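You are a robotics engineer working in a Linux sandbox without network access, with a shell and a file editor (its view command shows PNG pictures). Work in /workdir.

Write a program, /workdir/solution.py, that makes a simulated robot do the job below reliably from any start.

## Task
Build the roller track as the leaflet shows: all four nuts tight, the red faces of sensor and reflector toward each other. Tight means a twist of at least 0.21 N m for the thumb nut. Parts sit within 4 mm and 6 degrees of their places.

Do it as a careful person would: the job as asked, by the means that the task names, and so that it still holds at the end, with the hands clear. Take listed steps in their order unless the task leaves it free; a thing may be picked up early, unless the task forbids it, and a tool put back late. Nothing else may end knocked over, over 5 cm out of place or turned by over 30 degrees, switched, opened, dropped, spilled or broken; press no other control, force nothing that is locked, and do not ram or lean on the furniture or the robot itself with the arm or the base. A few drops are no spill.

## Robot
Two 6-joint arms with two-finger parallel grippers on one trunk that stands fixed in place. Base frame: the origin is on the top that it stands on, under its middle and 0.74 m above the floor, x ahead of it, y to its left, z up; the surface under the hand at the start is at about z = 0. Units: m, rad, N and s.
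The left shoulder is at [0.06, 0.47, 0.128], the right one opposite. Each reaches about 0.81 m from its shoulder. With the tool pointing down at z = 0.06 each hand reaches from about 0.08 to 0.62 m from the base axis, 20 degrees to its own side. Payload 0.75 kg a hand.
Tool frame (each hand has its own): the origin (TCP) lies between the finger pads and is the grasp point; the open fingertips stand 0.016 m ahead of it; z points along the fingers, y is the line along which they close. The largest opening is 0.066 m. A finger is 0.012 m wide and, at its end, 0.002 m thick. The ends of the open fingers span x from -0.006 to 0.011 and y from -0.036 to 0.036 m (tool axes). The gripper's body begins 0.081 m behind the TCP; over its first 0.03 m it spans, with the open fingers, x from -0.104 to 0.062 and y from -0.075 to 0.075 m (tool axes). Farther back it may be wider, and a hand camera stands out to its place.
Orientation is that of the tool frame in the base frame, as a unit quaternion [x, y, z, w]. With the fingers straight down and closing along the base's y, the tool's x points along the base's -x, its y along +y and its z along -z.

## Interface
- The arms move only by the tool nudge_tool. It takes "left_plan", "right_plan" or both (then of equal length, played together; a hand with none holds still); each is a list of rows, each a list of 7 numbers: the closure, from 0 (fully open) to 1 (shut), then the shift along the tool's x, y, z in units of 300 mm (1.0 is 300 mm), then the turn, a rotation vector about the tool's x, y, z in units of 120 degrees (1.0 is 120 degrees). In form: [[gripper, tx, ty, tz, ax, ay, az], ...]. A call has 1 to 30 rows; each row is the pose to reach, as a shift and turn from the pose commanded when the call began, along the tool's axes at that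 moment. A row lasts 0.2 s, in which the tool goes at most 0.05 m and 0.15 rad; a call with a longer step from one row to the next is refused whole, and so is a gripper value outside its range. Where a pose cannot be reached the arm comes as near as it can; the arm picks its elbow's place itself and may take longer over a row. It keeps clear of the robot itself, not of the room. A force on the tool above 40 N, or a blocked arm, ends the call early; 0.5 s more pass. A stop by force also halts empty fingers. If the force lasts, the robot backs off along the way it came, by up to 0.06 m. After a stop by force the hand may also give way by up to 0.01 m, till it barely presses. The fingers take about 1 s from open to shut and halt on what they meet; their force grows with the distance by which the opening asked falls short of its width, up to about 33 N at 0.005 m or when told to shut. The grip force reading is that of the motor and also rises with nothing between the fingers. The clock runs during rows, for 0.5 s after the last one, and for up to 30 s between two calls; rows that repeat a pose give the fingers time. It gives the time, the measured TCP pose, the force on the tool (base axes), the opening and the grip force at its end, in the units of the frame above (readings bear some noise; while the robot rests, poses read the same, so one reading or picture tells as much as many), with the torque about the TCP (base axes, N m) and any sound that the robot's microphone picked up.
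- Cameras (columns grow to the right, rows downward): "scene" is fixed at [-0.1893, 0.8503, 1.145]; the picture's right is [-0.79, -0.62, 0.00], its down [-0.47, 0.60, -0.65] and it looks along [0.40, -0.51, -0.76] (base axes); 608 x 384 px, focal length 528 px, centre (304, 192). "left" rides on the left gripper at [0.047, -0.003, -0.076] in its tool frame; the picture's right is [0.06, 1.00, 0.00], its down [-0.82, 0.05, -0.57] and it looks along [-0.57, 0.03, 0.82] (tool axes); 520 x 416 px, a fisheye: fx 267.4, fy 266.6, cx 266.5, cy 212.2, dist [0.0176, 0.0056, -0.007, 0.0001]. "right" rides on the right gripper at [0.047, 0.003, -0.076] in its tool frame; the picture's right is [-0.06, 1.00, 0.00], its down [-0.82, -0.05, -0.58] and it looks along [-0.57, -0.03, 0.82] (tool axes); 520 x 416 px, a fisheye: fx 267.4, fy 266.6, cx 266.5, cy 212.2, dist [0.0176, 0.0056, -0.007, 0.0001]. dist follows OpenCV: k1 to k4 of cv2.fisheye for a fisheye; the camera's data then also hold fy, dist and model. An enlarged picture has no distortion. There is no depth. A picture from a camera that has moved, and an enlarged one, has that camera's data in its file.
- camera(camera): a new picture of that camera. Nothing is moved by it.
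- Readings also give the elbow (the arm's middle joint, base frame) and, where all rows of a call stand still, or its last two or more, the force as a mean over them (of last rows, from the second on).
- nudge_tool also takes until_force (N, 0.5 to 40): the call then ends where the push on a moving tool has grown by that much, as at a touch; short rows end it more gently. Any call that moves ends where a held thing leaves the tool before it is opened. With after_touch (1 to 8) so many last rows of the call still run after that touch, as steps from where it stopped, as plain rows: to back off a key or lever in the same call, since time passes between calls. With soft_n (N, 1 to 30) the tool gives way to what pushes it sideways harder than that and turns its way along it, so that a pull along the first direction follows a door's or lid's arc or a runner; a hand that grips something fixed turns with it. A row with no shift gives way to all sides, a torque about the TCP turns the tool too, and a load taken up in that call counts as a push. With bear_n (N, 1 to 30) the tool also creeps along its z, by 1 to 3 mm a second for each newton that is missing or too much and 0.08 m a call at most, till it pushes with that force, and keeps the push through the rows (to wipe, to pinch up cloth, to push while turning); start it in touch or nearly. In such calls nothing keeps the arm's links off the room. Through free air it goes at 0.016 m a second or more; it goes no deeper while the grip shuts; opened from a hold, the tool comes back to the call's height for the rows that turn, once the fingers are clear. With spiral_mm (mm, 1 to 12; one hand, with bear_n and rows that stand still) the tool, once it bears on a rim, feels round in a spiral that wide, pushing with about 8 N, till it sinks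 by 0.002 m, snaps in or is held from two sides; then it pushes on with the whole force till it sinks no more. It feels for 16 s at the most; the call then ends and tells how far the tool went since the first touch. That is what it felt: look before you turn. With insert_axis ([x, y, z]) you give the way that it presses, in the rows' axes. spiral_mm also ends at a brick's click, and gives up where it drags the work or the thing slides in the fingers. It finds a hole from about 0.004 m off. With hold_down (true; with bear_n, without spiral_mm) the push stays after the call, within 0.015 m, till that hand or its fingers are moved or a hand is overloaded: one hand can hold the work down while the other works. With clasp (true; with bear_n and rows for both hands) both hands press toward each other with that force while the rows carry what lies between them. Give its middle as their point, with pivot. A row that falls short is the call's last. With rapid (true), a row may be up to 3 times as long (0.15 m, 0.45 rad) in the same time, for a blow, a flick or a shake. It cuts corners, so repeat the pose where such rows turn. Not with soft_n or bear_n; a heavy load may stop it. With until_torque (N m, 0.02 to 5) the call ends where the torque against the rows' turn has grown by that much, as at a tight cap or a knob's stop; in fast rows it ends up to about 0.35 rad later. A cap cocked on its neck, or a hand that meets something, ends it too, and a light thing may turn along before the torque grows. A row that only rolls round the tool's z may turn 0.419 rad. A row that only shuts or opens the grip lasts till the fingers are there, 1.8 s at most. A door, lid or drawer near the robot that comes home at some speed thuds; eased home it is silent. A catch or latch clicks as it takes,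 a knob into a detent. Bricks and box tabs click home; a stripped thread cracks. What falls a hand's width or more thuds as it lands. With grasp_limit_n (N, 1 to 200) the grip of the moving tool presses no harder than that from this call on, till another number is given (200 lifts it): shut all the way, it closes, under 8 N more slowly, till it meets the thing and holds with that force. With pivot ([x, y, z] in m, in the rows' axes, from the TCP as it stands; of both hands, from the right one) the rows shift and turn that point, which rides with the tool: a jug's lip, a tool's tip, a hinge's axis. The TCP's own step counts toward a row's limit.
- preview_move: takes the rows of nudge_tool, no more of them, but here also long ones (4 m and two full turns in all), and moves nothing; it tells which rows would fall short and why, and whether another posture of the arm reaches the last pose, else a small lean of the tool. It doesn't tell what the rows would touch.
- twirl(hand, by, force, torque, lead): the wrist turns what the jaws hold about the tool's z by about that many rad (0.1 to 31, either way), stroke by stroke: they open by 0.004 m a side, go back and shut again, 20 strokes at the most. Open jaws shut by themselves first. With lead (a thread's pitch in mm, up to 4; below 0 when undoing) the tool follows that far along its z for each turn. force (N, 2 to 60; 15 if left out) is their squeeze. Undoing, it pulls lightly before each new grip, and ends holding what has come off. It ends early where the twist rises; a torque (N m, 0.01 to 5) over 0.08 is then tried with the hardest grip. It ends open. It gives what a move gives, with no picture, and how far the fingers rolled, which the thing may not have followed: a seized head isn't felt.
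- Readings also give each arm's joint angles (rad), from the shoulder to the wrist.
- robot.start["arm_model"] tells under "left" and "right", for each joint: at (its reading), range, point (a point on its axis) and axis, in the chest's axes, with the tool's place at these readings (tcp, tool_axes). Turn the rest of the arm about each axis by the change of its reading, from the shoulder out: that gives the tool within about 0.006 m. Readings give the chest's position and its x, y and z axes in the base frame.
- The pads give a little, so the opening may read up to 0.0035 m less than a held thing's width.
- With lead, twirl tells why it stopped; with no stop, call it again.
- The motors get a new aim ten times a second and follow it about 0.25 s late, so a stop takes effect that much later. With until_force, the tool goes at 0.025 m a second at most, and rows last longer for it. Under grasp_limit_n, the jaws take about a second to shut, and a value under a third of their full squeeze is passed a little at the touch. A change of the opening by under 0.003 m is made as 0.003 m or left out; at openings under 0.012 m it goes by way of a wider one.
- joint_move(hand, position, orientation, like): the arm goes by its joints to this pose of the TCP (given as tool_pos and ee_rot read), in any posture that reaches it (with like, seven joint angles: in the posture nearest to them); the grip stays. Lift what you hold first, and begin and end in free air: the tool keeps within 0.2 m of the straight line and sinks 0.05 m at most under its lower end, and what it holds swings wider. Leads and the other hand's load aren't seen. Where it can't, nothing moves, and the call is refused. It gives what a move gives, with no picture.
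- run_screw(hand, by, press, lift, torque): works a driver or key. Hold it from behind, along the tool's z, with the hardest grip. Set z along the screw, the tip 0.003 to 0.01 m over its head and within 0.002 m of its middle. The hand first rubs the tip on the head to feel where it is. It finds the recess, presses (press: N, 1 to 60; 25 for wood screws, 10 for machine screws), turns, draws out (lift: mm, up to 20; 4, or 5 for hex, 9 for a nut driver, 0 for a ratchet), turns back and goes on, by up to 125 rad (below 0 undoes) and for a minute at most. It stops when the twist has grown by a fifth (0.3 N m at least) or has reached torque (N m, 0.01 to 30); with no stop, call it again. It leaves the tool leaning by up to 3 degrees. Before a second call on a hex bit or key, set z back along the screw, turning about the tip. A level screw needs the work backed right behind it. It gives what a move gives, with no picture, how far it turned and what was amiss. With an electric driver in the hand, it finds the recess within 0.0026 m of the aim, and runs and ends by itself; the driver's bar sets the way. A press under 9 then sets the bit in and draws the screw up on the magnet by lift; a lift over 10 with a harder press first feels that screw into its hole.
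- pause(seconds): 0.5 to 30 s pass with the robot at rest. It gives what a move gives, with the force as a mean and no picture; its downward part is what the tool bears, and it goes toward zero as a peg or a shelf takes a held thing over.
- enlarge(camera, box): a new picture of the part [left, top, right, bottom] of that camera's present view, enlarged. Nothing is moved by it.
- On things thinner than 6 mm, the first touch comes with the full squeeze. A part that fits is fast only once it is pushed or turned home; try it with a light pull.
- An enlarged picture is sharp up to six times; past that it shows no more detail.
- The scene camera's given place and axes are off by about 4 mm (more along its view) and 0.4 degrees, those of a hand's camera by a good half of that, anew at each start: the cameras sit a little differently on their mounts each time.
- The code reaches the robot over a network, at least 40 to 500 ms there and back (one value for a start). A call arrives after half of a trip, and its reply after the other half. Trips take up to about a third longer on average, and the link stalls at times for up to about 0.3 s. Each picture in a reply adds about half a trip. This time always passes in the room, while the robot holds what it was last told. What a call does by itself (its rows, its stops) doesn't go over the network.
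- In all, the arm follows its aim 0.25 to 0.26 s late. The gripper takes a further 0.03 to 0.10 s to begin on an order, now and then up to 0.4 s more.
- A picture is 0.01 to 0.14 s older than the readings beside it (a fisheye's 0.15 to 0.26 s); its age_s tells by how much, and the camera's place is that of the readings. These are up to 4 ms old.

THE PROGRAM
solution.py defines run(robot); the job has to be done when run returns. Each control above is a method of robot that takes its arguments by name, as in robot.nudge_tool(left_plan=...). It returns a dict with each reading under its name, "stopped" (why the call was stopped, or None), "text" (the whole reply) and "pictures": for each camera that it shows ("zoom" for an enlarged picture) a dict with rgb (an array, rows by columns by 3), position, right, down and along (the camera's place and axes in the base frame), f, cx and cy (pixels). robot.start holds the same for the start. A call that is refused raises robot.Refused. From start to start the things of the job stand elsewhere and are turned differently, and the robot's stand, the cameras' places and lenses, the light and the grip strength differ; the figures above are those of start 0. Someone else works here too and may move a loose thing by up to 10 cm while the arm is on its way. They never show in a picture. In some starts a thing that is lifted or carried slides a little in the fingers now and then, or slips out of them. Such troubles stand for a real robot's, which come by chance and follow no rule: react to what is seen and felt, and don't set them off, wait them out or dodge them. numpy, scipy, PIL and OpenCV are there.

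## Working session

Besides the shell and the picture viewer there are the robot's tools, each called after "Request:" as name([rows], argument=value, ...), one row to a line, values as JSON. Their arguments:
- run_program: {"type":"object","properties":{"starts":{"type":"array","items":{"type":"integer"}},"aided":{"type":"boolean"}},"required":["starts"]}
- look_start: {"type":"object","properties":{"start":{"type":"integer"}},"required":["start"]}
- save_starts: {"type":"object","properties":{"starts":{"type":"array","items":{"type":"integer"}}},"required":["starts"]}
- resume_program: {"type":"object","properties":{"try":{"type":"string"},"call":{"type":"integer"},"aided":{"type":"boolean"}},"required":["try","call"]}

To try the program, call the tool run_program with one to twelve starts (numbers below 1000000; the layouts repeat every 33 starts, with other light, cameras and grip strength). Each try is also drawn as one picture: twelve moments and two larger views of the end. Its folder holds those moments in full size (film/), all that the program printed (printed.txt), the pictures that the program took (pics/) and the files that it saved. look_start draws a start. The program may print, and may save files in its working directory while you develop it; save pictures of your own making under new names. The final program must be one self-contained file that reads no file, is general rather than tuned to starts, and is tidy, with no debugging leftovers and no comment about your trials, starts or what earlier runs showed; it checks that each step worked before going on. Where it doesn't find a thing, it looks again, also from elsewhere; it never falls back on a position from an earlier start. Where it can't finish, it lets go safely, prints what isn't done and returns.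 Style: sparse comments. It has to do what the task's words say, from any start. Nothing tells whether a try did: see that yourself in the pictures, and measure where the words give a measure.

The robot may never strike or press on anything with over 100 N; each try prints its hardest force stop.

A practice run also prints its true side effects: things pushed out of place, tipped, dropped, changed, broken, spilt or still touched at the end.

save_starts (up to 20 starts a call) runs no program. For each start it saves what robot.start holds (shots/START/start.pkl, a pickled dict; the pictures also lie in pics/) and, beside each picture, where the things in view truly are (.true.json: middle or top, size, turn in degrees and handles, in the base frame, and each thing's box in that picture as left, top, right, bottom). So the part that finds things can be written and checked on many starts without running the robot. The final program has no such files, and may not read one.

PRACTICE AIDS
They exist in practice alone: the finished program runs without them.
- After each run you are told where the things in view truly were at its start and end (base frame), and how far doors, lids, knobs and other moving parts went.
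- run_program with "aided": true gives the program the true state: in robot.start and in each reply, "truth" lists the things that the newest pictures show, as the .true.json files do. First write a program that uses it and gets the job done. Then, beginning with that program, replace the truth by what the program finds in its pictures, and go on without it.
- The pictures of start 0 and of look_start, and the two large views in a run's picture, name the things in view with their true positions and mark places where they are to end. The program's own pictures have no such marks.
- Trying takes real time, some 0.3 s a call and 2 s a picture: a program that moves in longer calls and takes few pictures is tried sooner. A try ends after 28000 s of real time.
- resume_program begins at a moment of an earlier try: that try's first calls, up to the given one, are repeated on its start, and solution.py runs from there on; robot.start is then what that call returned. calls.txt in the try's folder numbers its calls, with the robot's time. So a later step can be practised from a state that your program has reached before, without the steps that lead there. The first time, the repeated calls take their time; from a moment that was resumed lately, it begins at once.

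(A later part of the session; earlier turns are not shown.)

```bash
cd /workdir && cat src/a_base.py src/b_vision.py
```

```text
"""Builds the roller track: the arms calibrate themselves on the base plate, find the parts and fit them in order."""
import copy
import functools
import itertools

import cv2
import numpy as np
from scipy.optimize import nnls
from scipy.spatial.transform import Rotation

PI = np.pi
UP = np.array([0.0, 0.0, 1.0])


class Failed(Exception):
    """A step that could not be done."""


# ---------------------------------------------------------------- geometry

def pose(p=(0, 0, 0), R=None):
    T = np.eye(4)
    T[:3, 3] = p
    if R is not None:
        T[:3, :3] = R
    return T


def shift(x=0.0, y=0.0, z=0.0):
    return pose((x, y, z))


def rot_x(a):
    c, s = np.cos(a), np.sin(a)
    return np.array([[1, 0, 0, 0], [0, c, -s, 0], [0, s, c, 0], [0, 0, 0, 1.0]])


def rot_y(a):
    c, s = np.cos(a), np.sin(a)
    return np.array([[c, 0, s, 0], [0, 1, 0, 0], [-s, 0, c, 0], [0, 0, 0, 1.0]])


def rot_z(a):
    c, s = np.cos(a), np.sin(a)
    return np.array([[c, -s, 0, 0], [s, c, 0, 0], [0, 0, 1, 0], [0, 0, 0, 1.0]])


def planar(x, y, z, yaw):
    return shift(x, y, z) @ rot_z(yaw)


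def inv(T):
    R = T[:3, :3].T
    return pose(-R @ T[:3, 3], R)


def apply(T, P):
    return np.asarray(P) @ T[:3, :3].T + T[:3, 3]


def exp6(v):
    return pose(v[:3], cv2.Rodrigues(np.array(v[3:6], float))[0])


def log6(T):
    return np.r_[T[:3, 3], Rotation.from_matrix(T[:3, :3]).as_rotvec()]


def blend(A, B, t):
    return A @ exp6(log6(inv(A) @ B) * t)


def yaw_of(T):
    return np.arctan2(T[1, 0], T[0, 0])


def wrap(a, period=2 * PI):
    return (a + period / 2) % period - period / 2


def norm(v):
    return np.linalg.norm(v, axis=-1)


def unit(v):
    return v / (norm(v)[..., None] + 1e-12)


def lattice(low, high, step):
    return np.array(list(itertools.product(*[np.linspace(a, b, int((b - a) / step) + 2) for a, b, step in np.broadcast(low, high, step)])))


# -------------------------------------------------------------- kinematics

UPPER, CRANK, FORE, HAND, MAX_OPENING = 0.3, 0.05955, 0.3, 0.1998, 0.066
Q_LOW = np.array([-3.0, -1.7, 0.76, -2.0, 0.15, -2.95])
Q_HIGH = np.array([3.0, 1.2, 2.95, 2.0, 2.14, 2.95])


def shoulder(side):
    return np.array([0.06, 0.47 * side, 0.128])


def forward(side, q):
    T = pose(shoulder(side)) @ rot_z(-side * q[0]) @ rot_y(q[1]) @ shift(CRANK, 0, UPPER) @ rot_y(q[2])
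    return T @ shift(z=FORE) @ rot_z(-side * q[3]) @ rot_y(q[4]) @ rot_z(-side * q[5]) @ shift(z=HAND)


def inverse(side, T):
    w = T[:3, 3] - T[:3, 2] * HAND - shoulder(side)
    heading, r = np.arctan2(w[1], w[0]), np.hypot(w[0], w[1])
    upper, crank = np.hypot(UPPER, CRANK), np.arctan2(CRANK, UPPER)
    c = (w @ w - upper ** 2 - FORE ** 2) / (2 * upper * FORE)
    if abs(c) > 1:
        return None
    bend = np.arccos(c)
    q1 = np.arctan2(r, w[2]) - np.arctan2(FORE * np.sin(bend), upper + FORE * c) - crank
    M = (rot_z(heading) @ rot_y(q1 + bend + crank)).T @ pose(R=T[:3, :3])
    return np.array([-side * heading, q1, bend + crank, -side * np.arctan2(M[1, 2], M[0, 2]),
                     np.arccos(np.clip(M[2, 2], -1, 1)), -side * np.arctan2(M[2, 1], -M[2, 0])])


def jacobian(f, x, step=1e-5):
    y = f(x)
    return np.array([(f(x + step * e) - y) / step for e in np.eye(len(x))]).T


def friction(q):
    """Middle and half width of the band in which a joint's command may lie while the joint rests."""
    lever = CRANK * np.cos(q[1]) + UPPER * np.sin(q[1]) + FORE * np.sin(q[1] + q[2]) + 0.06 * np.sin(q[1] + q[2] + q[4])
    return (np.array([0, 0.002 - 0.04 * lever, -0.009, 0, 0, 0]),
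            np.array([0.003, 0.001 + 0.027 * lever, 0.007, 0.0025, 0.004, 0.003]))


class Arm:
    """One arm. Its poses are true poses: the readings corrected by the calibrated joint offsets."""

    def __init__(self, robot, name):
        self.robot, self.name = robot, name
        self.side = 1 if name == "left" else -1
        self.offsets = np.zeros(6)
        self.mount = np.zeros(6)
        self.closure = 0.0
        self.held = None
        self.bench = self.open_view = None
        self.sense = self.aim = None
        self.read(robot.start)
        self.relax()

    def read(self, reply):
        self.read_pose = pose(reply[self.name + "_tool_pos"], Rotation.from_quat(reply[self.name + "_ee_rot"]).as_matrix())
        q = np.delete(reply[self.name + "_joint angles"], 2)
        error = lambda x: log6(inv(self.read_pose) @ forward(self.side, x)) * [1, 1, 1, 0.15, 0.15, 0.15]
        J = jacobian(error, q)
        self.q = q - np.linalg.solve(J.T @ J + 0.03 * np.eye(6), J.T @ error(q))
        self.opening = reply[self.name + "_opening"]
        self.force = np.array(reply[self.name + "_contact_force"])
        self.twist = -self.read_pose[:3, 2] @ reply[self.name + "_moment"]

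    @property
    def tool(self):
        return forward(self.side, self.q + self.offsets)

    def solve(self, T, margin=0.0):
        q = inverse(self.side, T)
        if q is None:
            return None
        q = q - self.offsets
        return q if np.all(q > Q_LOW + margin) and np.all(q < Q_HIGH - margin) else None

    def send(self, commands, opening=None, **options):
        """Plays joint commands as rows; steps too long for a row are divided."""
        if opening is not None:
            self.closure = float(np.clip(1 - opening / MAX_OPENING, 0, 1))
        rows, last = [], self.command
        for q in commands:
            q = np.clip(q, Q_LOW - 0.05, Q_HIGH + 0.04)
            step = log6(inv(forward(self.side, last)) @ forward(self.side, q))
            n = int(max(norm(step[:3]) / 0.046, norm(step[3:]) / 0.138)) + 1
            rows += [last + (q - last) * (i + 1) / n for i in range(n)]
            last = q
        for k in range(0, len(rows), 30):
            start = inv(forward(self.side, self.command))
            plan = [[self.closure, *(log6(start @ forward(self.side, q)) / ([0.3] * 3 + [2 * PI / 3] * 3)).tolist()] for q in rows[k:k + 30]]
            try:
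                reply = self.robot.nudge_tool(**{self.name + "_plan": plan}, **options)
            except self.robot.Refused as refusal:
                raise Failed("a move was refused: %s" % refusal)
            self.command = rows[k:k + 30][-1]
            self.read(reply)
            if reply["stopped"]:
                self.relax()
                return reply["stopped"]
        return None

    def follow(self, path, opening=None, free=True, rest=1, **options):
        """Runs through joint targets, leading each joint by its friction. With free, nothing is expected to be touched."""
        middle, band = friction(self.q)
        lead = np.clip((self.command - self.q - middle) / band, -1, 1)
        commands, last, before = [], self.q, self.q
        for q in path:
            turned = np.abs(q - last) > 0.0007
            lead = np.where(turned, np.sign(q - last), lead)
            last = np.where(turned, q, last)
            middle, band = friction(q)
            commands.append(last + middle + lead * band)
        commands += commands[-1:] * rest
        stopped = self.send(commands, opening, **options)
        if free and not stopped:
            self.unloaded(before, lead)
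        return stopped

    def unloaded(self, before, lead):
        """With nothing touched, the command lies within the friction band; it is at the edge for joints that have moved."""
        middle, band = friction(self.q)
        slack = np.clip((self.command - self.q - middle) / band, -1, 1)
        self.command = self.q + middle + band * np.where(np.abs(self.q - before) > 0.002, lead, slack)

    def line(self, T, step=0.03):
        """Joint targets along the straight way to T, easing in and out."""
        start = self.tool
        way = log6(inv(start) @ T)
        n = int(max(norm(way[:3]) / step, norm(way[3:]) / 0.09) * 1.3) + 1
        return self.through([blend(start, T, ease((i + 1) / n)) for i in range(n)])

    def through(self, poses):
        path = [self.solve(T, -0.05) for T in poses]
        if any(q is None for q in path) or np.abs(np.diff(path + path[-1:], axis=0)).max() > 1:
            raise Failed("a pose is out of the %s arm's reach" % self.name)
        return path

    def sweep(self, q0, q1):
        """Joint targets from q0 to q1, evenly in the joints."""
        poses = [forward(self.side, q0 + (q1 - q0) * t) for t in np.linspace(0, 1, 5)]
        steps = np.array([log6(inv(a) @ b) for a, b in zip(poses, poses[1:])])
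        n = int(4 * max(norm(steps[:, :3]).max() / 0.04, norm(steps[:, 3:]).max() / 0.125) * 1.25) + 1
        return [q0 + (q1 - q0) * ease((i + 1) / n) for i in range(n)]

    def arc(self, T, grip, a, b):
        """Joint targets that turn a thing held at T clockwise about its upright axis, from the angle a to b."""
        n = int(abs(b - a) / 0.13 * 1.25) + 1
        return self.through([T @ rot_z(-a - (b - a) * ease((i + 1) / n)) @ grip for i in range(n)])

    def approach(self, T, point, lever):
        """Comes down to T with each joint turning one way only, so that its friction stays the same."""
        goal, above = self.through([T, shift(z=0.01) @ T])
        rise = above - goal
        self.sense = np.where(rise > 0, -1, 1)
        back = -self.sense * np.maximum(np.abs(rise), 0.008)
        stopped = self.follow([goal + k * back for k in (1.8, 1.8, 1.5, 1.2, 1.0)])
        self.aim = self.q
        for k in (0.5, 0.2, 0.0):
            stopped = stopped or self.creep(forward(self.side, goal + k * back + self.offsets), point, lever)
        return stopped

    def creep(self, T, point, lever):
        """Goes on toward T as the approach did. Most of all, it keeps a point of the tool and the yaw in line."""
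        goal, = self.through([T])

        def error(q):
            tool = forward(self.side, q + self.offsets)
            turn = log6(tool @ inv(T))[3:]
            return np.r_[apply(tool, point) * [1, 1, 0.35], turn * [0.05, 0.05, lever], 0.02 * q]
        J = jacobian(error, goal)
        change = self.sense * nnls(J * self.sense, J @ (goal - self.aim))[0]
        n = int(norm(T[:3, 3] - self.tool[:3, 3]) / 0.004) + 2
        stopped = self.send([self.command + change * min(1, (i + 1) / n) for i in range(n + 1)])
        self.aim = 0.4 * (self.aim + change) + 0.6 * self.q
        return stopped

    def grip(self, opening, rows=2):
        self.send([self.command] * rows, opening)

    def release(self, opening):
        before = self.q
        self.grip(opening)
        self.held = None
        if norm((self.tool - forward(self.side, before + self.offsets))[:3, 3]) > 0.003:
            self.unloaded(before, np.sign(self.q - before))

    def feel_down(self):
        """Presses lightly downward and feels round till the held thing sinks. A stop by force ends any sideways push that is left."""
        if not self.send([self.command] * 2, bear_n=6, spiral_mm=4, insert_axis=(-self.read_pose[2, :3]).tolist()):
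            self.relax()
            self.follow(self.line(shift(z=-0.012) @ self.tool, 0.002), free=False, until_force=2)

    def relax(self):
        """Takes the command to lie amid the friction band, as after a control that moved the tool by itself."""
        self.command = self.q + friction(self.q)[0]


def ease(t):
    """Progress that speeds up in the first fifth of the time and slows down in the last."""
    if t < 0.2:
        return t * t / 0.32
    return 1 - (1 - t) ** 2 / 0.32 if t > 0.8 else (t - 0.1) / 0.8

# ------------------------------------------------------------------ vision

def ramp(v, low, high):
    return np.clip((v - low) / (high - low), 0, 1)


def bench_colour(pictures):
    """The colour of the green bench top in a camera; all other colours are judged against it."""
    c = np.concatenate([cv2.blur(p[:200, 60:-60].astype(np.float32), (5, 5))[::3, ::3].reshape(-1, 3) for p in pictures]) + 2
    red, blue = np.log(c[:, 0] / c[:, 1]), np.log(c[:, 2] / c[:, 1])
    green = -(red + blue) / 2
    plain = (np.abs(red - blue) < 0.35) & (green < 0.42) & (c[:, 1] > 0.55 * np.percentile(c[:, 1], 85))
    pick = plain & (np.abs(green - np.percentile(green[plain], 75)) < 0.03)
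    return np.median(c[pick], axis=0)


def tones(c):
    """Redness, blueness and lightness of colours that are given relative to the bench top."""
    c = np.log(c + 0.04)
    return c[..., 0] - c[..., 1], c[..., 2] - c[..., 1], c.mean(-1)


COLOURS = {
    "bench": lambda r, b, light: ramp(np.hypot(r, b), 0.075, 0.035) * ramp(light, -1.2, -0.8),
    "greenish": lambda r, b, light: ramp(np.hypot(r, b), 0.17, 0.07) * ramp(light, -1.0, -0.6),
    "plate": lambda r, b, light: ramp(np.hypot(r - 0.02, b - 0.135), 0.075, 0.04),
    "grey": lambda r, b, light: ramp(np.hypot(r - 0.105, b - 0.09), 0.09, 0.05),
    "white": lambda r, b, light: COLOURS["grey"](r, b, light) * ramp(light, -0.3, 0.0),
    "steel": lambda r, b, light: COLOURS["grey"](r, b, light) * ramp(light, -0.55, 0.1),
    "black": lambda r, b, light: COLOURS["grey"](r, b, light) * ramp(light, -0.15, -0.35),
    "yellow": lambda r, b, light: ramp(b, -0.2, -0.35) * ramp(r, 0.34, 0.27),
    "orange": lambda r, b, light: ramp(r, 0.3, 0.42) * ramp(b, -0.06, -0.16),
    "red": lambda r, b, light: ramp(r, 0.3, 0.45) * ramp(b, -0.16, -0.06),
    "warm": lambda r, b, light: ramp(r, 0.15, 0.4),
    "blue": lambda r, b, light: ramp(b - r, 0.22, 0.38),
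    "any": lambda r, b, light: np.ones_like(r)}


def colour(kind, c):
    """How well colours relative to the bench top fit a class, from 0 to 1."""
    return COLOURS[kind](*tones(c))


class View:
    """A picture of a hand camera. Its pose follows the arm's calibration."""

    def __init__(self, arm, picture):
        self.arm, self.q, self.opening = arm, arm.q, arm.opening
        self.rgb = picture["rgb"]
        self.image = cv2.GaussianBlur(self.rgb.astype(np.float32), (0, 0), 0.7)
        self.focal = np.array([picture["f"], picture.get("fy", picture["f"])])
        self.centre = np.array([picture["cx"], picture["cy"]]) - 0.5
        self.dist = picture.get("dist")
        axes = Rotation.from_matrix(np.array([picture[k] for k in ("right", "down", "along")]).T).as_matrix()
        self.on_tool = inv(forward(arm.side, arm.q)) @ pose(picture["position"], axes)
        self.update()

    def placed(self, offsets, mount):
        return forward(self.arm.side, self.q + offsets) @ self.on_tool @ exp6(mount)

    def update(self):
        self.tool = forward(self.arm.side, self.q + self.arm.offsets)
        self.T = self.placed(self.arm.offsets, self.arm.mount)
        self.free = np.zeros(self.rgb.shape[:2], np.uint8)
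        cv2.circle(self.free, tuple(int(c) for c in self.centre), int(self.focal[0]), 255, -1)
        for finger in fingers(self.opening):
            self.cover(apply(self.tool, finger))

    def project(self, P):
        Q = (P - self.T[:3, 3]) @ self.T[:3, :3]
        r = np.hypot(Q[..., 0], Q[..., 1]) + 1e-9
        t = np.minimum(np.arctan2(r, Q[..., 2]), 1.5)
        k, t2 = self.dist, t * t
        scale = t * (1 + t2 * (k[0] + t2 * (k[1] + t2 * (k[2] + t2 * k[3])))) / r
        return Q[..., :2] * scale[..., None] * self.focal + self.centre

    def cover(self, outline, margin=3):
        """Marks a closed outline in space as hiding what lies behind it."""
        dense = np.concatenate([np.linspace(a, b, 8) for a, b in zip(outline, np.roll(outline, -1, 0))])
        pixels = [np.round(self.project(dense)).astype(np.int32)]
        cv2.fillPoly(self.free, pixels, 0)
        cv2.polylines(self.free, pixels, True, 0, 2 * margin)

    def lookup(self, image, uv):
        flat = uv.reshape(-1, 2).astype(np.float32)
        count = len(flat)
        grid = np.pad(flat, ((0, -count % 256 or 256 * (count == 0)), (0, 0))).reshape(-1, 256, 2)
        values = cv2.remap(image, grid, None, cv2.INTER_LINEAR)
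        return values.reshape(-1, *image.shape[2:])[:count].reshape(*uv.shape[:-1], *image.shape[2:])

    def colours(self, uv):
        """Colours relative to the bench top. What is overexposed counts as white, whatever the camera's colour cast."""
        raw = self.lookup(self.image, uv)
        c, clipped = raw / self.arm.bench, ramp(raw.min(-1, keepdims=True), 235, 252)
        return c + clipped * (c.max(-1, keepdims=True) * np.float32([1, 0.9, 0.985]) - c)

    def sees(self, uv):
        return self.lookup(self.free, uv) > 250


def fingers(opening):
    """Outlines of the fingers in the tool frame, as the hand's camera sees them."""
    shape = np.array([[-0.001, 0, 0.016], [0.009, 0, 0.016], [0.009, 0.002, 0.016], [0.017, 0.022, -0.028], [0.027, 0.026, -0.04],
                      [0.027, 0.03, -0.06], [0.03, 0.06, -0.075], [-0.02, 0.03, -0.08], [-0.028, 0.007, -0.06], [-0.029, 0.0055, -0.043]])
    return [(shape + [0, opening / 2, 0]) * [1, s, 1] for s in (1, -1)]


class Edges:
    """Points on the edges of a thing, with their directions and the colours to be seen inside and outside."""

    def __init__(self):
        self.parts = []

    def add(self, points, along, outward, inside, outside="any"):
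        points = np.atleast_2d(points)
        self.parts.append((points, np.broadcast_to(along, points.shape), np.broadcast_to(outward, points.shape), inside, outside))

    def line(self, a, b, outward, inside, outside="any", step=0.004):
        a, b = np.asarray(a, float), np.asarray(b, float)
        n = max(1, int(norm(b - a) / step))
        self.add(a + (b - a) * ((np.arange(n) + 0.5) / n)[:, None], unit(b - a), outward, inside, outside)

    def polygon(self, corners, z, inside, outside="any", step=0.004):
        corners = np.c_[corners, np.full(len(corners), z)]
        for a, b in zip(corners, np.roll(corners, -1, 0)):
            self.line(a, b, np.cross(unit(b - a), UP), inside, outside, step)

    def box(self, eye, low, high, inside, outside="any", step=0.004, rounding=0.0003):
        """The silhouette of a box with rounded edges as seen from eye."""
        ends = np.array([np.add(low, rounding), np.subtract(high, rounding)])
        for i, j, k in ((0, 1, 2), (1, 2, 0), (2, 0, 1)):
            for m, n in itertools.product((0, 1), repeat=2):
                if ((eye[j] - ends[m, j]) * (2 * m - 1) > 0) != ((eye[k] - ends[n, k]) * (2 * n - 1) > 0):
                    line = ends.copy()
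                    line[:, j], line[:, k] = ends[m, j], ends[n, k]
                    outward = unit(np.cross(line[1] - line[0], eye - line[0]))
                    outward *= np.sign(outward[j] * (2 * m - 1) + outward[k] * (2 * n - 1))
                    self.line(*(line + rounding * outward), outward, inside, outside, step)

    def rod(self, eye, a, b, radius, inside, outside="any", step=0.004):
        """The two long silhouettes of a cylinder."""
        along = unit(b - a)
        toward = eye - a - along * ((eye - a) @ along)
        lean = min(radius / norm(toward), 1.0)
        for s in (1, -1):
            outward = unit(toward) * lean + s * np.cross(along, unit(toward)) * np.sqrt(1 - lean ** 2)
            self.line(a + radius * outward, b + radius * outward, outward, inside, outside, step)

    def hole(self, centre, radius, count=10, axis=UP):
        a = np.arange(count) * 2 * PI / count
        outward = np.outer(np.cos(a), [1, 0, 0]) + np.outer(np.sin(a), np.cross(axis, [1, 0, 0]))
        self.add(centre + radius * outward, np.cross(axis, outward), outward, "dark")

    def arrays(self):
        points, along, outward = (np.concatenate([p[i] for p in self.parts]) for i in range(3))
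        cues = np.concatenate([[p[3] + " " + p[4]] * len(p[0]) for p in self.parts])
        return points, along, outward, cues


def hidden(eye, points, boxes):
    """Which points lie behind one of the boxes (pose, low corner, high corner), seen from eye."""
    behind = np.zeros(len(points), bool)
    for T, low, high in boxes:
        back = inv(T)
        start = apply(back, eye)
        way = apply(back, points) - start
        way[np.abs(way) < 1e-9] = 1e-9
        a, b = (low - start) / way, (high - start) / way
        enter, leave = np.minimum(a, b).max(1), np.maximum(a, b).min(1)
        behind |= (enter < leave) & (enter > 0) & (enter < 0.995)
    return behind


def trace(view, edges, T, reach, boxes=()):
    """Searches across each visible model edge. Gives points, pixels found, normals and their quality."""
    points, along, outward, cues = edges(apply(inv(T), view.T[:3, 3])).arrays()
    uv = view.project(apply(T, points))
    keep = view.sees(uv)
    keep[keep] = ~hidden(view.T[:3, 3], apply(T, points[keep]), boxes)
    points, along, outward, cues, uv = points[keep], along[keep], outward[keep], cues[keep], uv[keep]
    tangent = unit(view.project(apply(T, points + along * 1e-4)) - uv)
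    normal = tangent[:, ::-1] * [1, -1]
    normal *= np.where(((view.project(apply(T, points + outward * 1e-4)) - uv) * normal).sum(1) < 0, -1, 1)[:, None]
    step, pad = 0.5, 5
    s = np.arange(-int(reach / step) - pad, int(reach / step) + pad + 1) * step
    line = uv[:, None] + s[:, None] * normal[:, None]
    c = sum(view.colours(line + k * tangent[:, None]) for k in (-1.2, 0, 1.2)) / 3
    change = norm(c[:, pad + 2:2 - pad] - c[:, pad - 2:-2 - pad])
    ridge = norm(2 * c[:, pad:-pad] - c[:, pad + 3:3 - pad] - c[:, pad - 3:-3 - pad])
    fits = np.zeros_like(change)
    for cue in np.unique(cues):
        inside, outside = cue.split()
        rows = cues == cue
        inner, outer = c[rows, :-2 * pad], c[rows, 2 * pad:]
        if inside == "light":
            fits[rows] = ramp(tones(inner)[2] - tones(outer)[2], 0.05, 0.25)
        elif inside == "dark":
            fits[rows] = ramp(tones(outer)[2] - tones(inner)[2], 0.05, 0.25)
        elif inside == "seam":
            change[rows] = ridge[rows]
            fits[rows] = ramp(ridge[rows] / (norm(inner - outer) + 0.02), 0.5, 1.5)
        elif inside == "any":
            fits[rows] = ramp(norm(inner - outer) / norm(inner + outer + 0.1), 0.03, 0.1)
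        else:
            fits[rows] = np.maximum(colour(inside, inner) - 0.8 * colour(inside, outer), 0)
        fits[rows] *= colour(outside, outer)
    peak = np.zeros_like(change, bool)
    peak[:, 1:-1] = (change[:, 1:-1] >= change[:, :-2]) & (change[:, 1:-1] > change[:, 2:])
    s, line = s[pad:-pad], line[:, pad:-pad]
    quality = fits * peak * view.sees(line) * ramp(change, 0.02, 0.08)
    best = np.clip((quality * np.sqrt(change) * np.exp(-0.7 * (s / reach) ** 2)).argmax(1), 1, len(s) - 2)
    i = np.arange(len(best))
    a, b, d = change[i, best - 1], change[i, best], change[i, best + 1]
    found = s[best] + step * np.clip((a - d) / (2 * np.minimum(a - 2 * b + d, -1e-6)), -1, 1)
    return points, uv + found[:, None] * normal, normal, quality[i, best]


class Fit:
    """The pose that brings a model's edges onto those in the views, starting from a guess with covariance."""

    def __init__(self, views, edges, guess, covariance, reaches=(7, 4, 2.5), boxes=(), start=None):
        prior = np.linalg.inv(covariance)
        T = guess if start is None else start
        for reach in reaches:
            found = [(view, *trace(view, edges, T, reach, boxes)) for view in views]
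            for _ in range(3):
                misses, rows, qualities = [], [], []
                for view, points, pixels, normal, quality in found:
                    at = [(view.project(apply(T, points + d)) * normal).sum(1) for d in np.r_[[[0, 0, 0]], np.eye(3) * 1e-5]]
                    slope = (np.array(at[1:]) - at[0]).T / 1e-5
                    misses.append(at[0] - (pixels * normal).sum(1))
                    rows.append(np.c_[slope, np.cross(points, slope)])
                    qualities.append(quality)
                miss, J, quality = np.concatenate(misses), np.concatenate(rows), np.concatenate(qualities)
                weight = quality / (1 + (miss / (0.3 * reach)) ** 2) ** 2 / (0.6 + 0.25 * reach) ** 2
                self.information, self.pull = J.T @ (J * weight[:, None]), J.T @ (miss * weight)
                step = -np.linalg.solve(self.information + prior, self.pull + prior @ log6(inv(guess) @ T))
                self.pull = self.pull + self.information @ step
                T = T @ exp6(step)
        self.T = T
        self.seen = len(miss)
        self.points = np.concatenate([f[1] for f in found])
        self.agree = quality * ramp(np.abs(miss), 2.0, 1.0)
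        self.support = self.agree.sum()
        self.score = self.support / max(self.seen, 1)
        self.covariance = np.linalg.inv(self.information + prior)
        pixels = np.concatenate([f[0].project(apply(T, f[1])) + 1000 * i for i, f in enumerate(found)])
        crowd = ramp(norm(pixels[:, None] - pixels), 3.5, 0).sum(1)
        change = log6(inv(guess) @ T)
        self.merit = ((self.agree - 0.2) / crowd).sum() - 0.5 * change @ prior @ change


def wobble(view, T, distance=0.0003, angle=0.002):
    """The uncertainty of a view's own pose, expressed as a covariance of the pose T."""
    C = inv(T) @ view.T
    A = np.eye(6)
    A[:3, 3:] = np.cross(np.eye(3), C[:3, 3])
    return A @ spread(*[distance] * 3, *[angle] * 3) @ A.T


def spread(*sigmas):
    return np.diag(np.square(sigmas))


class Grid:
    """A raster over the bench; rows run along x and columns along y."""

    def __init__(self, low, high, cell):
        self.low, self.cell = np.array(low), cell
        x, y = np.meshgrid(np.arange(low[0], high[0], cell), np.arange(low[1], high[1], cell), indexing="ij")
        self.xy = np.stack([x, y], -1)

    def at(self, z):
        return np.concatenate([self.xy, np.full(self.xy.shape[:2] + (1,), z)], -1)

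    def paint(self, view, z):
        """The view's colours on the level z, and how well it sees each cell."""
        points = self.at(z)
        uv = view.project(points)
        ray = view.T[:3, 3] - points
        steep = ray[..., 2] / norm(ray)
        return view.colours(uv), (view.sees(uv) * ramp(steep, 0.4, 0.9) * (0.3 / norm(ray))).astype(np.float32)

    def share(self, views, z, kind):
        """How much of a colour class the views see on the level z, and how well they see each cell."""
        total, weights = 0.0, 0.0
        for view in views:
            c, weight = self.paint(view, z)
            total, weights = total + colour(kind, c) * weight, weights + weight
        return total / (weights + 1e-3), weights

    def stencil(self, rectangles, yaw):
        """A kernel that takes the weighted means over rectangles (x0, x1, y0, y1, weight) turned by yaw."""
        n = int(max(np.hypot(max(map(abs, r[:2])), max(map(abs, r[2:4]))) for r in rectangles) / self.cell) + 2
        i, j = np.mgrid[-n:n + 1, -n:n + 1] * self.cell
        x, y = i * np.cos(yaw) + j * np.sin(yaw), j * np.cos(yaw) - i * np.sin(yaw)
        kernel = np.zeros(x.shape)
        for x0, x1, y0, y1, weight in rectangles:
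            area = np.clip(np.minimum(x - x0, x1 - x) / self.cell + 0.5, 0, 1) * np.clip(np.minimum(y - y0, y1 - y) / self.cell + 0.5, 0, 1)
            kernel += weight * area / area.sum()
        return kernel.astype(np.float32)

    def match(self, image, rectangles, yaw):
        return cv2.filter2D(image.astype(np.float32), -1, self.stencil(rectangles, yaw), borderType=cv2.BORDER_CONSTANT)

    def peaks(self, scores, yaws, count, least, apart):
        """The best (score, x, y, yaw) in a stack of score maps, one for each yaw."""
        scores = np.array(scores)
        best, which = scores.max(0), scores.argmax(0)
        found = []
        while len(found) < count:
            at = np.unravel_index(best.argmax(), best.shape)
            if best[at] < least:
                break
            yaw = yaws[which[at]]
            found.append((float(best[at]), *self.xy[at], yaw))
            d = self.xy - self.xy[at]
            best[(np.abs(d @ [np.cos(yaw), np.sin(yaw)]) < apart[0]) & (np.abs(d @ [-np.sin(yaw), np.cos(yaw)]) < apart[1])] = -9
        return found
```

```bash
cd /workdir && cat src/c_calib.py src/d_parts.py
```

```text
# ------------------------------------------- the base plate and calibration
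# Plate frame: origin amid the four studs at bench level, x along the flow, y toward the sensor's side.

PLATE_TOP, STUD_TOP = 0.012, 0.080
PLATE_LOW, PLATE_HIGH = np.array([-0.15, -0.105, 0.0]), np.array([0.225, 0.105, PLATE_TOP])
STUDS = [(x, y) for y in (0.088, -0.088) for x in (-0.125, 0.125)]
LETTERING = [np.array(outline) / 1000 for outline in (
    [(-64.2, 9.2), (-77.5, 9.2), (-77.5, -8.8), (-73.6, -8.8), (-73.6, -2.1), (-64.3, -2.1), (-64.3, 0.8), (-73.6, 0.8), (-73.6, 6.3), (-64.2, 6.3)],
    [(-61.3, 9.2), (-61.3, -8.8), (-47.8, -8.8), (-47.8, -5.8), (-57.5, -5.8), (-57.5, 9.2)],
    [(-36.6 + 9.3 * np.cos(a), 0.1 + 9.5 * np.sin(a)) for a in np.arange(14) * PI / 7],
    [(-36.6 + 5.4 * np.cos(a), 0.2 - 6.4 * np.sin(a)) for a in np.arange(10) * PI / 5],
    [(-26.2, 9.2), (-21.4, -8.8), (-17, -8.8), (-13.8, 4.6), (-10.6, -8.8), (-6, -8.8), (-1.3, 9.2), (-5.2, 9.2), (-8.2, -4.2), (-11.4, 9.2), (-15.8, 9.2), (-19.2, -4.6), (-22.2, 9.2)],
    [(80, 0), (47.8, 16), (47.8, 4), (7.8, 4), (7.8, -4), (47.8, -4), (47.8, -16)])]


def plate_edges(eye):
    edges = Edges()
    for outline in LETTERING:
        edges.polygon(outline, PLATE_TOP, "light", step=0.005)
    corners = np.array([(-0.1497, -0.1047), (0.2247, -0.1047), (0.2247, 0.1047), (-0.1497, 0.1047)])
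    for a, b in zip(corners, np.roll(corners, -1, 0)):
        outward = np.cross(np.r_[unit(b - a), 0], UP)
        z = 0.0006 if (eye[:2] - a) @ outward[:2] > 0 else PLATE_TOP - 0.0005
        edges.line([*a, z], [*b, z], outward, "dark", "greenish", step=0.005)
    return edges


def plate_candidates(view):
    """Rough poses of the plate in a view whose own pose is still uncertain."""
    grid = Grid((0.08, -0.62), (0.62, 0.42), 0.004)
    c, weight = grid.paint(view, PLATE_TOP)
    seen = weight > 0
    plate, bench, white = (colour(kind, c) * seen for kind in ("plate", "bench", "white"))
    body = [(-0.14, 0.215, -0.095, 0.095, 1.0), (-0.14, 0.215, 0.11, 0.14, -0.2), (-0.14, 0.215, -0.14, -0.11, -0.2),
            (-0.185, -0.155, -0.1, 0.1, -0.2), (0.23, 0.26, -0.1, 0.1, -0.1)]
    mark = [(-0.078, 0.075, -0.009, 0.009, 0.5), (-0.078, 0.075, 0.018, 0.03, -0.25), (-0.078, 0.075, -0.03, -0.018, -0.25)]
    yaws = -PI / 2 + np.radians(np.arange(-15, 16, 3))
    scores = [grid.match(plate - bench, body, a) + grid.match(white, mark, a) for a in yaws]
    return [planar(x, y, 0, yaw) for _, x, y, yaw in grid.peaks(scores, yaws, 3, 0.1, (0.02, 0.02))]


class Calibration:
    """Estimates the plate's pose and both arms' joint offsets and camera mounts from views of the plate."""

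    ARM_SIGMA = [0.015, 0.008, 0.008, 0.05, 0.05, 0.05, 0.002, 0.002, 0.0025, 0.003, 0.003, 0.003]

    def __init__(self, arms):
        self.arms = arms
        self.records = []
        self.centre = np.r_[0.34, 0.0, -PI / 2, np.zeros(24)]
        self.sigma = np.r_[0.3, 0.5, 0.3, self.ARM_SIGMA, self.ARM_SIGMA]
        self.x = self.centre.copy()
        self.covariance = spread(*self.sigma)

    @property
    def plate(self):
        return planar(self.x[0], self.x[1], 0, self.x[2])

    def expected(self, view, x):
        """The plate's pose in the view's camera frame."""
        own = x[3:].reshape(2, 12)[self.arms.index(view.arm)]
        return inv(view.placed(own[:6], own[6:])) @ planar(x[0], x[1], 0, x[2])

    def slopes(self, view):
        back = inv(self.expected(view, self.x))
        return jacobian(lambda x: log6(back @ self.expected(view, x)), self.x)

    def measure(self, view, boxes=()):
        """Fits the plate in a view, searching as widely as the calibration is still uncertain."""
        view.update()
        J = self.slopes(view)
        covariance = J @ self.covariance @ J.T + wobble(view, self.plate)
        if np.trace(covariance[:2, :2]) < 0.004 ** 2:
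            fit = Fit([view], plate_edges, self.plate, covariance, (6, 3.5, 2), boxes)
            return fit if fit.support > 40 and fit.score > 0.4 else None
        loose = covariance + spread(0.01, 0.01, 0.002, 0.01, 0.01, 0.03)
        fits = [Fit([view], plate_edges, T, loose, (16, 12, 9, 6, 4, 3), boxes) for T in plate_candidates(view) + [self.plate]]
        fit = Fit([view], plate_edges, max(fits, key=lambda f: f.support).T, loose, (4, 2.5, 2), boxes)
        lettering = fit.agree[np.all(np.abs(fit.points[:, :2]) < [0.1, 0.03], axis=1)].sum()
        return fit if lettering > 35 and fit.score > 0.45 else None

    def add(self, view, boxes=()):
        fit = self.measure(view, boxes)
        if fit:
            spoil = np.linalg.inv(2 * np.eye(6) + fit.information @ wobble(view, fit.T, 0.0002, 0.0007))
            self.records.append([view, inv(fit.T) @ view.T, spoil @ fit.information, spoil @ fit.pull, None])
            self.solve()
        return fit

    def solve(self):
        for _ in range(3):
            H = np.diag(self.sigma ** -2.0)
            g = H @ (self.x - self.centre)
            for record in self.records:
                if record[4] is None or len(self.records) <= 8:
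                    record[4] = self.slopes(record[0])
                view, back, information, pull, J = record
                miss = log6(back @ self.expected(view, self.x))
                trust = 1 / max(1.0, miss @ information @ miss / 15) if len(self.records) > 5 else 1.0
                H += trust * J.T @ information @ J
                g += trust * J.T @ (information @ miss + pull)
            step = np.linalg.solve(H, g)
            self.x = self.x - step
            if np.abs(step).max() < 0.001:
                break
        self.covariance = np.linalg.inv(H)
        for arm, own in zip(self.arms, self.x[3:].reshape(2, 12)):
            arm.offsets, arm.mount = own[:6], own[6:]


# ---------------------------------------------------------------- the parts
# A part's frame lies in the middle of its underside, x along its length; a red face looks along +y.

SIZES = {"rail": (0.28, 0.018, 0.04), "strip": (0.28, 0.018, 0.016), "roller": (0.188, 0.028, 0.028),
         "brake roller": (0.188, 0.028, 0.028), "nut": (0.032, 0.032, 0.018), "end stop": (0.1, 0.02, 0.062),
         "sensor": (0.034, 0.022, 0.075), "reflector": (0.034, 0.022, 0.075)}
SLOTS = np.arange(-2, 3) * 0.048
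ROLLER_RADIUS, ROLLER_BODY, ROLLER_CAP = 0.014, 0.0765, 0.003
HOLES = {"rail": (0.125, 0.005), "strip": (0.125, 0.005), "end stop": (0.035, 0.00375), "sensor": (0.01, 0.00375), "reflector": (0.01, 0.00375)}
HOUSINGS = ("sensor", "reflector")
TIP = np.array([0.004, 0.0, 0.016])
# A part stands upright, or lies toppled on its broad or its narrow side; what was its top then points along +y.
LIES = (np.eye(4), rot_x(-PI / 2), rot_x(-PI / 2) @ rot_z(PI / 2))


def lies(kind):
    return range(3 if kind in HOUSINGS else 2 if kind in HOLES else 1)


class Part:
    def __init__(self, kind, T, lie=0):
        self.kind, self.T, self.lie = kind, T, lie
        self.size = np.abs(LIES[lie][:3, :3] @ SIZES[kind])
        self.low, self.high = self.size * [-0.5, -0.5, 0], self.size * [0.5, 0.5, 1]
        self.upright = shift(z=self.size[2] / 2) @ LIES[lie] @ shift(z=-SIZES[kind][2] / 2)
        self.round = "roller" in kind
        self.fitted = self.refound = False
        self.faced = kind == "strip" if lie else kind not in HOUSINGS
        self.belief = 1.0
        self.tried = []
        self.points = np.concatenate([lattice(low, high, 0.014) for _, low, high in self.boxes()])

    @property
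    def middle(self):
        return apply(self.T, self.size * [0, 0, 0.5])

    def boxes(self, T=None):
        T = self.T if T is None else T
        if self.round:
            return [(T, np.array([-ROLLER_BODY, -0.014, 0]), np.array([ROLLER_BODY, 0.014, 0.024])),
                    (T, np.array([-0.094, -0.004, 0.01]), np.array([0.094, 0.004, 0.018]))]
        return [(T, self.low, self.high)]

    def overlaps(self, other):
        points = self.points[np.abs(self.points[:, 0]) < 0.08] if self.round else self.points  # an axle may lie in a slot
        return distances(apply(self.T, points), other.boxes()).min() < -0.004 or norm(self.middle - other.middle) < 0.015

    def evidence(self, fit):
        """How well a fit bears the part out, from 0 to 1. A bright roller shows most clearly at its two caps."""
        if self.kind != "roller":
            return fit.score
        caps = [fit.agree[np.abs(fit.points[:, 0] - s * (ROLLER_BODY - ROLLER_CAP)) < 1e-5] for s in (1, -1)]
        caps = [cap.sum() / (len(cap) + 2) for cap in caps if len(cap) > 3] or [fit.score / 2]
        return 0.3 * fit.score + 0.45 * min(caps) + 0.25 * max(caps)

    def edges(self, eye):
        edges = Edges()
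        if self.round:
            roller_edges(edges, eye, "orange" if self.kind == "brake roller" else "dark")
        elif self.kind == "nut":
            nut_edges(edges, eye)
        elif self.kind == "rail" and not self.lie:
            rail_edges(edges, eye)
        elif self.kind in ("rail", "strip"):
            edges.box(eye, self.low, self.high, "yellow" if self.kind == "strip" else "any")
        else:
            near = norm(eye - self.size * [0, 0, 0.5]) < 0.2
            paint = {"end stop": "red", "sensor": "any" if near else "blue", "reflector": "any"}[self.kind]
            edges.box(eye, self.low + [0.0003, 0.0003, 0], self.high - 0.0003, paint, step=0.003, rounding=0.0018)
            for a, b, outward in facing_sides(eye, self.high - 0.0008):
                edges.line(a, b, outward - UP, "any" if near else "light")
            if near and self.kind in HOUSINGS and not self.lie:
                housing_edges(edges, eye, self.kind, self.faced)
        if self.lie:
            toppled_edges(edges, eye, self)
        elif self.kind in ("rail", "strip"):
            for x in (-0.125, 0.125):
                edges.hole(np.array([x, 0, self.size[2]]), 0.005)
        return edges


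def toppled_edges(edges, eye, part):
    """What tells the top of a toppled part from its underside: holes, slots and the seam."""
    x, y, z = part.high
    apart, radius = HOLES[part.kind]
    for side in (-1, 1) if part.kind in ("rail", "strip") else (-1,):
        for s in (-1, 1):
            centre = apply(part.upright, [s * apart, 0, 0]) * [1, -side, 1]
            if unit(eye - centre)[1] * side > 0.3:
                edges.hole(centre, radius, axis=[0, 1, 0])
    if part.kind not in ("rail", "strip"):
        edges.line((0.002 - x, 0.018 - y, z - 0.0003), (x - 0.002, 0.018 - y, z - 0.0003), (0, 1, 0), "seam", step=0.002)
    for slot in SLOTS if part.kind == "rail" else ():
        corners = np.array([(0.0045, y - 0.002, z), (0.0045, y - 0.014, z), (-0.0045, y - 0.014, z), (-0.0045, y - 0.002, z)]) + [slot, 0, 0]
        for a, b in zip(corners, corners[1:]):
            edges.line(a, b, np.cross(b - a, UP), "any", step=0.002)


def facing_sides(eye, corner):
    """The level edges round a box at the height of its corner that face the eye, with their outward directions."""
    corners = np.array([(-1, -1, 1), (1, -1, 1), (1, 1, 1), (-1, 1, 1)]) * corner
    sides = [(a, b, np.cross(unit(b - a), UP)) for a, b in zip(corners, np.roll(corners, -1, 0))]
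    return [(a, b, outward) for a, b, outward in sides if unit(eye - a) @ outward > 0.1]


def housing_edges(edges, eye, kind, faced):
    """The seam above the foot of a sensor or reflector, and its red marks."""
    for a, b, _ in facing_sides(eye, np.array([0.0167, 0.0107, 0.018])):
        edges.line(0.9 * a + 0.1 * b, 0.1 * a + 0.9 * b, -UP, "seam", step=0.002)
    if faced and kind == "sensor" and eye[2] > 0.09:
        edges.polygon([(-0.0035, 0.0035), (0.0035, 0.0035), (0.0035, 0.0105), (-0.0035, 0.0105)], 0.0757, "warm", step=0.0015)
    if faced and kind == "reflector" and eye[1] > 0.025:
        corners = np.array([(-0.014, 0.012, 0.0325), (0.014, 0.012, 0.0325), (0.014, 0.012, 0.0725), (-0.014, 0.012, 0.0725)])
        for a, b in zip(corners, np.roll(corners, -1, 0)):
            edges.line(a, b, np.cross(b - a, [0, -1, 0]), "warm", step=0.003)


def roller_edges(edges, eye, paint):
    centre, x = np.array([0, 0, ROLLER_RADIUS]), np.array([1.0, 0, 0])
    body = ROLLER_BODY - ROLLER_CAP
    edges.rod(eye, centre - body * x, centre + body * x, ROLLER_RADIUS, "any" if paint == "dark" and norm(eye) < 0.2 else paint,
              step=0.012 if paint == "dark" and norm(eye) > 0.2 else 0.005)
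    facing = np.arctan2(eye[2] - centre[2], eye[1]) + np.linspace(-0.6, 0.6, 9)
    outward = np.c_[0 * facing, np.cos(facing), np.sin(facing)]
    for s in (1, -1):
        edges.add(centre + ROLLER_RADIUS * outward + s * body * x, np.cross(x, outward), s * x, "light" if paint == "dark" else paint)
        hidden_length = max(0.0, 0.011 * (ROLLER_BODY - s * eye[0]) / norm(eye[1:] - centre[1:]))
        if hidden_length < 0.011:
            shine = centre + 0.003 * outward[4]
            edges.rod(eye, shine + s * (ROLLER_BODY + hidden_length + 0.002) * x, shine + s * 0.0925 * x, 0.0016, "light", step=0.0025)
            edges.add(centre + s * 0.0937 * x + 0.0034 * outward[3:6], np.cross(x, outward[3:6]), s * x, "light")


def nut_edges(edges, eye):
    a = np.arange(48) * PI / 24
    outline = (0.0146 + 0.0014 * np.cos(6 * a))[:, None] * np.c_[np.cos(a), np.sin(a), 0 * a]
    along = unit(np.roll(outline, -1, 0) - np.roll(outline, 1, 0))
    outward = np.cross(along, UP)
    sight = unit(eye - outline)
    near, radial = (sight * outward).sum(1) > 0, (sight * unit(outline)).sum(1) > 0
    outline[:, 2] = np.where(near, 0.0005, 0.0168)
    clear = near == radial
    edges.add(outline[clear], along[clear], outward[clear], "dark")
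    edges.hole(np.array([0, 0, 0.018]), 0.004, 12)


def rail_edges(edges, eye):
    cuts = np.r_[-0.1398, np.add.outer(SLOTS, [-0.0067, 0.0067]).ravel(), 0.1398].reshape(-1, 2)
    for a, b in cuts:
        step = 0.002 if norm(eye - [(a + b) / 2, 0, 0.04]) < 0.09 else 0.004
        edges.polygon([(a, -0.0088), (b, -0.0088), (b, 0.0088), (a, 0.0088)], 0.04, "any", step=step)
    for x in SLOTS[norm(np.c_[SLOTS, 0 * SLOTS, 0 * SLOTS + 0.04] - eye) < 0.16]:
        slope = (eye[0] - x) / (eye[2] - 0.04)
        for s in (1, -1):
            if s * slope < 0.5:
                edges.line((x + 0.0045 * s, -0.008, 0.038), (x + 0.0045 * s, 0.008, 0.038), (s, 0, 0), "any", step=0.003)
            if abs(slope) < 0.45 and abs(eye[1]) < 0.03:
                ends = np.clip(np.array([-0.004, 0.004]) - 0.012 * slope, -0.004, 0.004) + x
                edges.line((ends[0], 0.0088 * s, 0.026), (ends[1], 0.0088 * s, 0.026), (0, s, 0), "any", step=0.0012)
    if abs(eye[1]) > 0.015:
        s = np.sign(eye[1])
        edges.line((-0.14, 0.009 * s, 0), (0.14, 0.009 * s, 0), (0, s, -1), "any", step=0.008)
```

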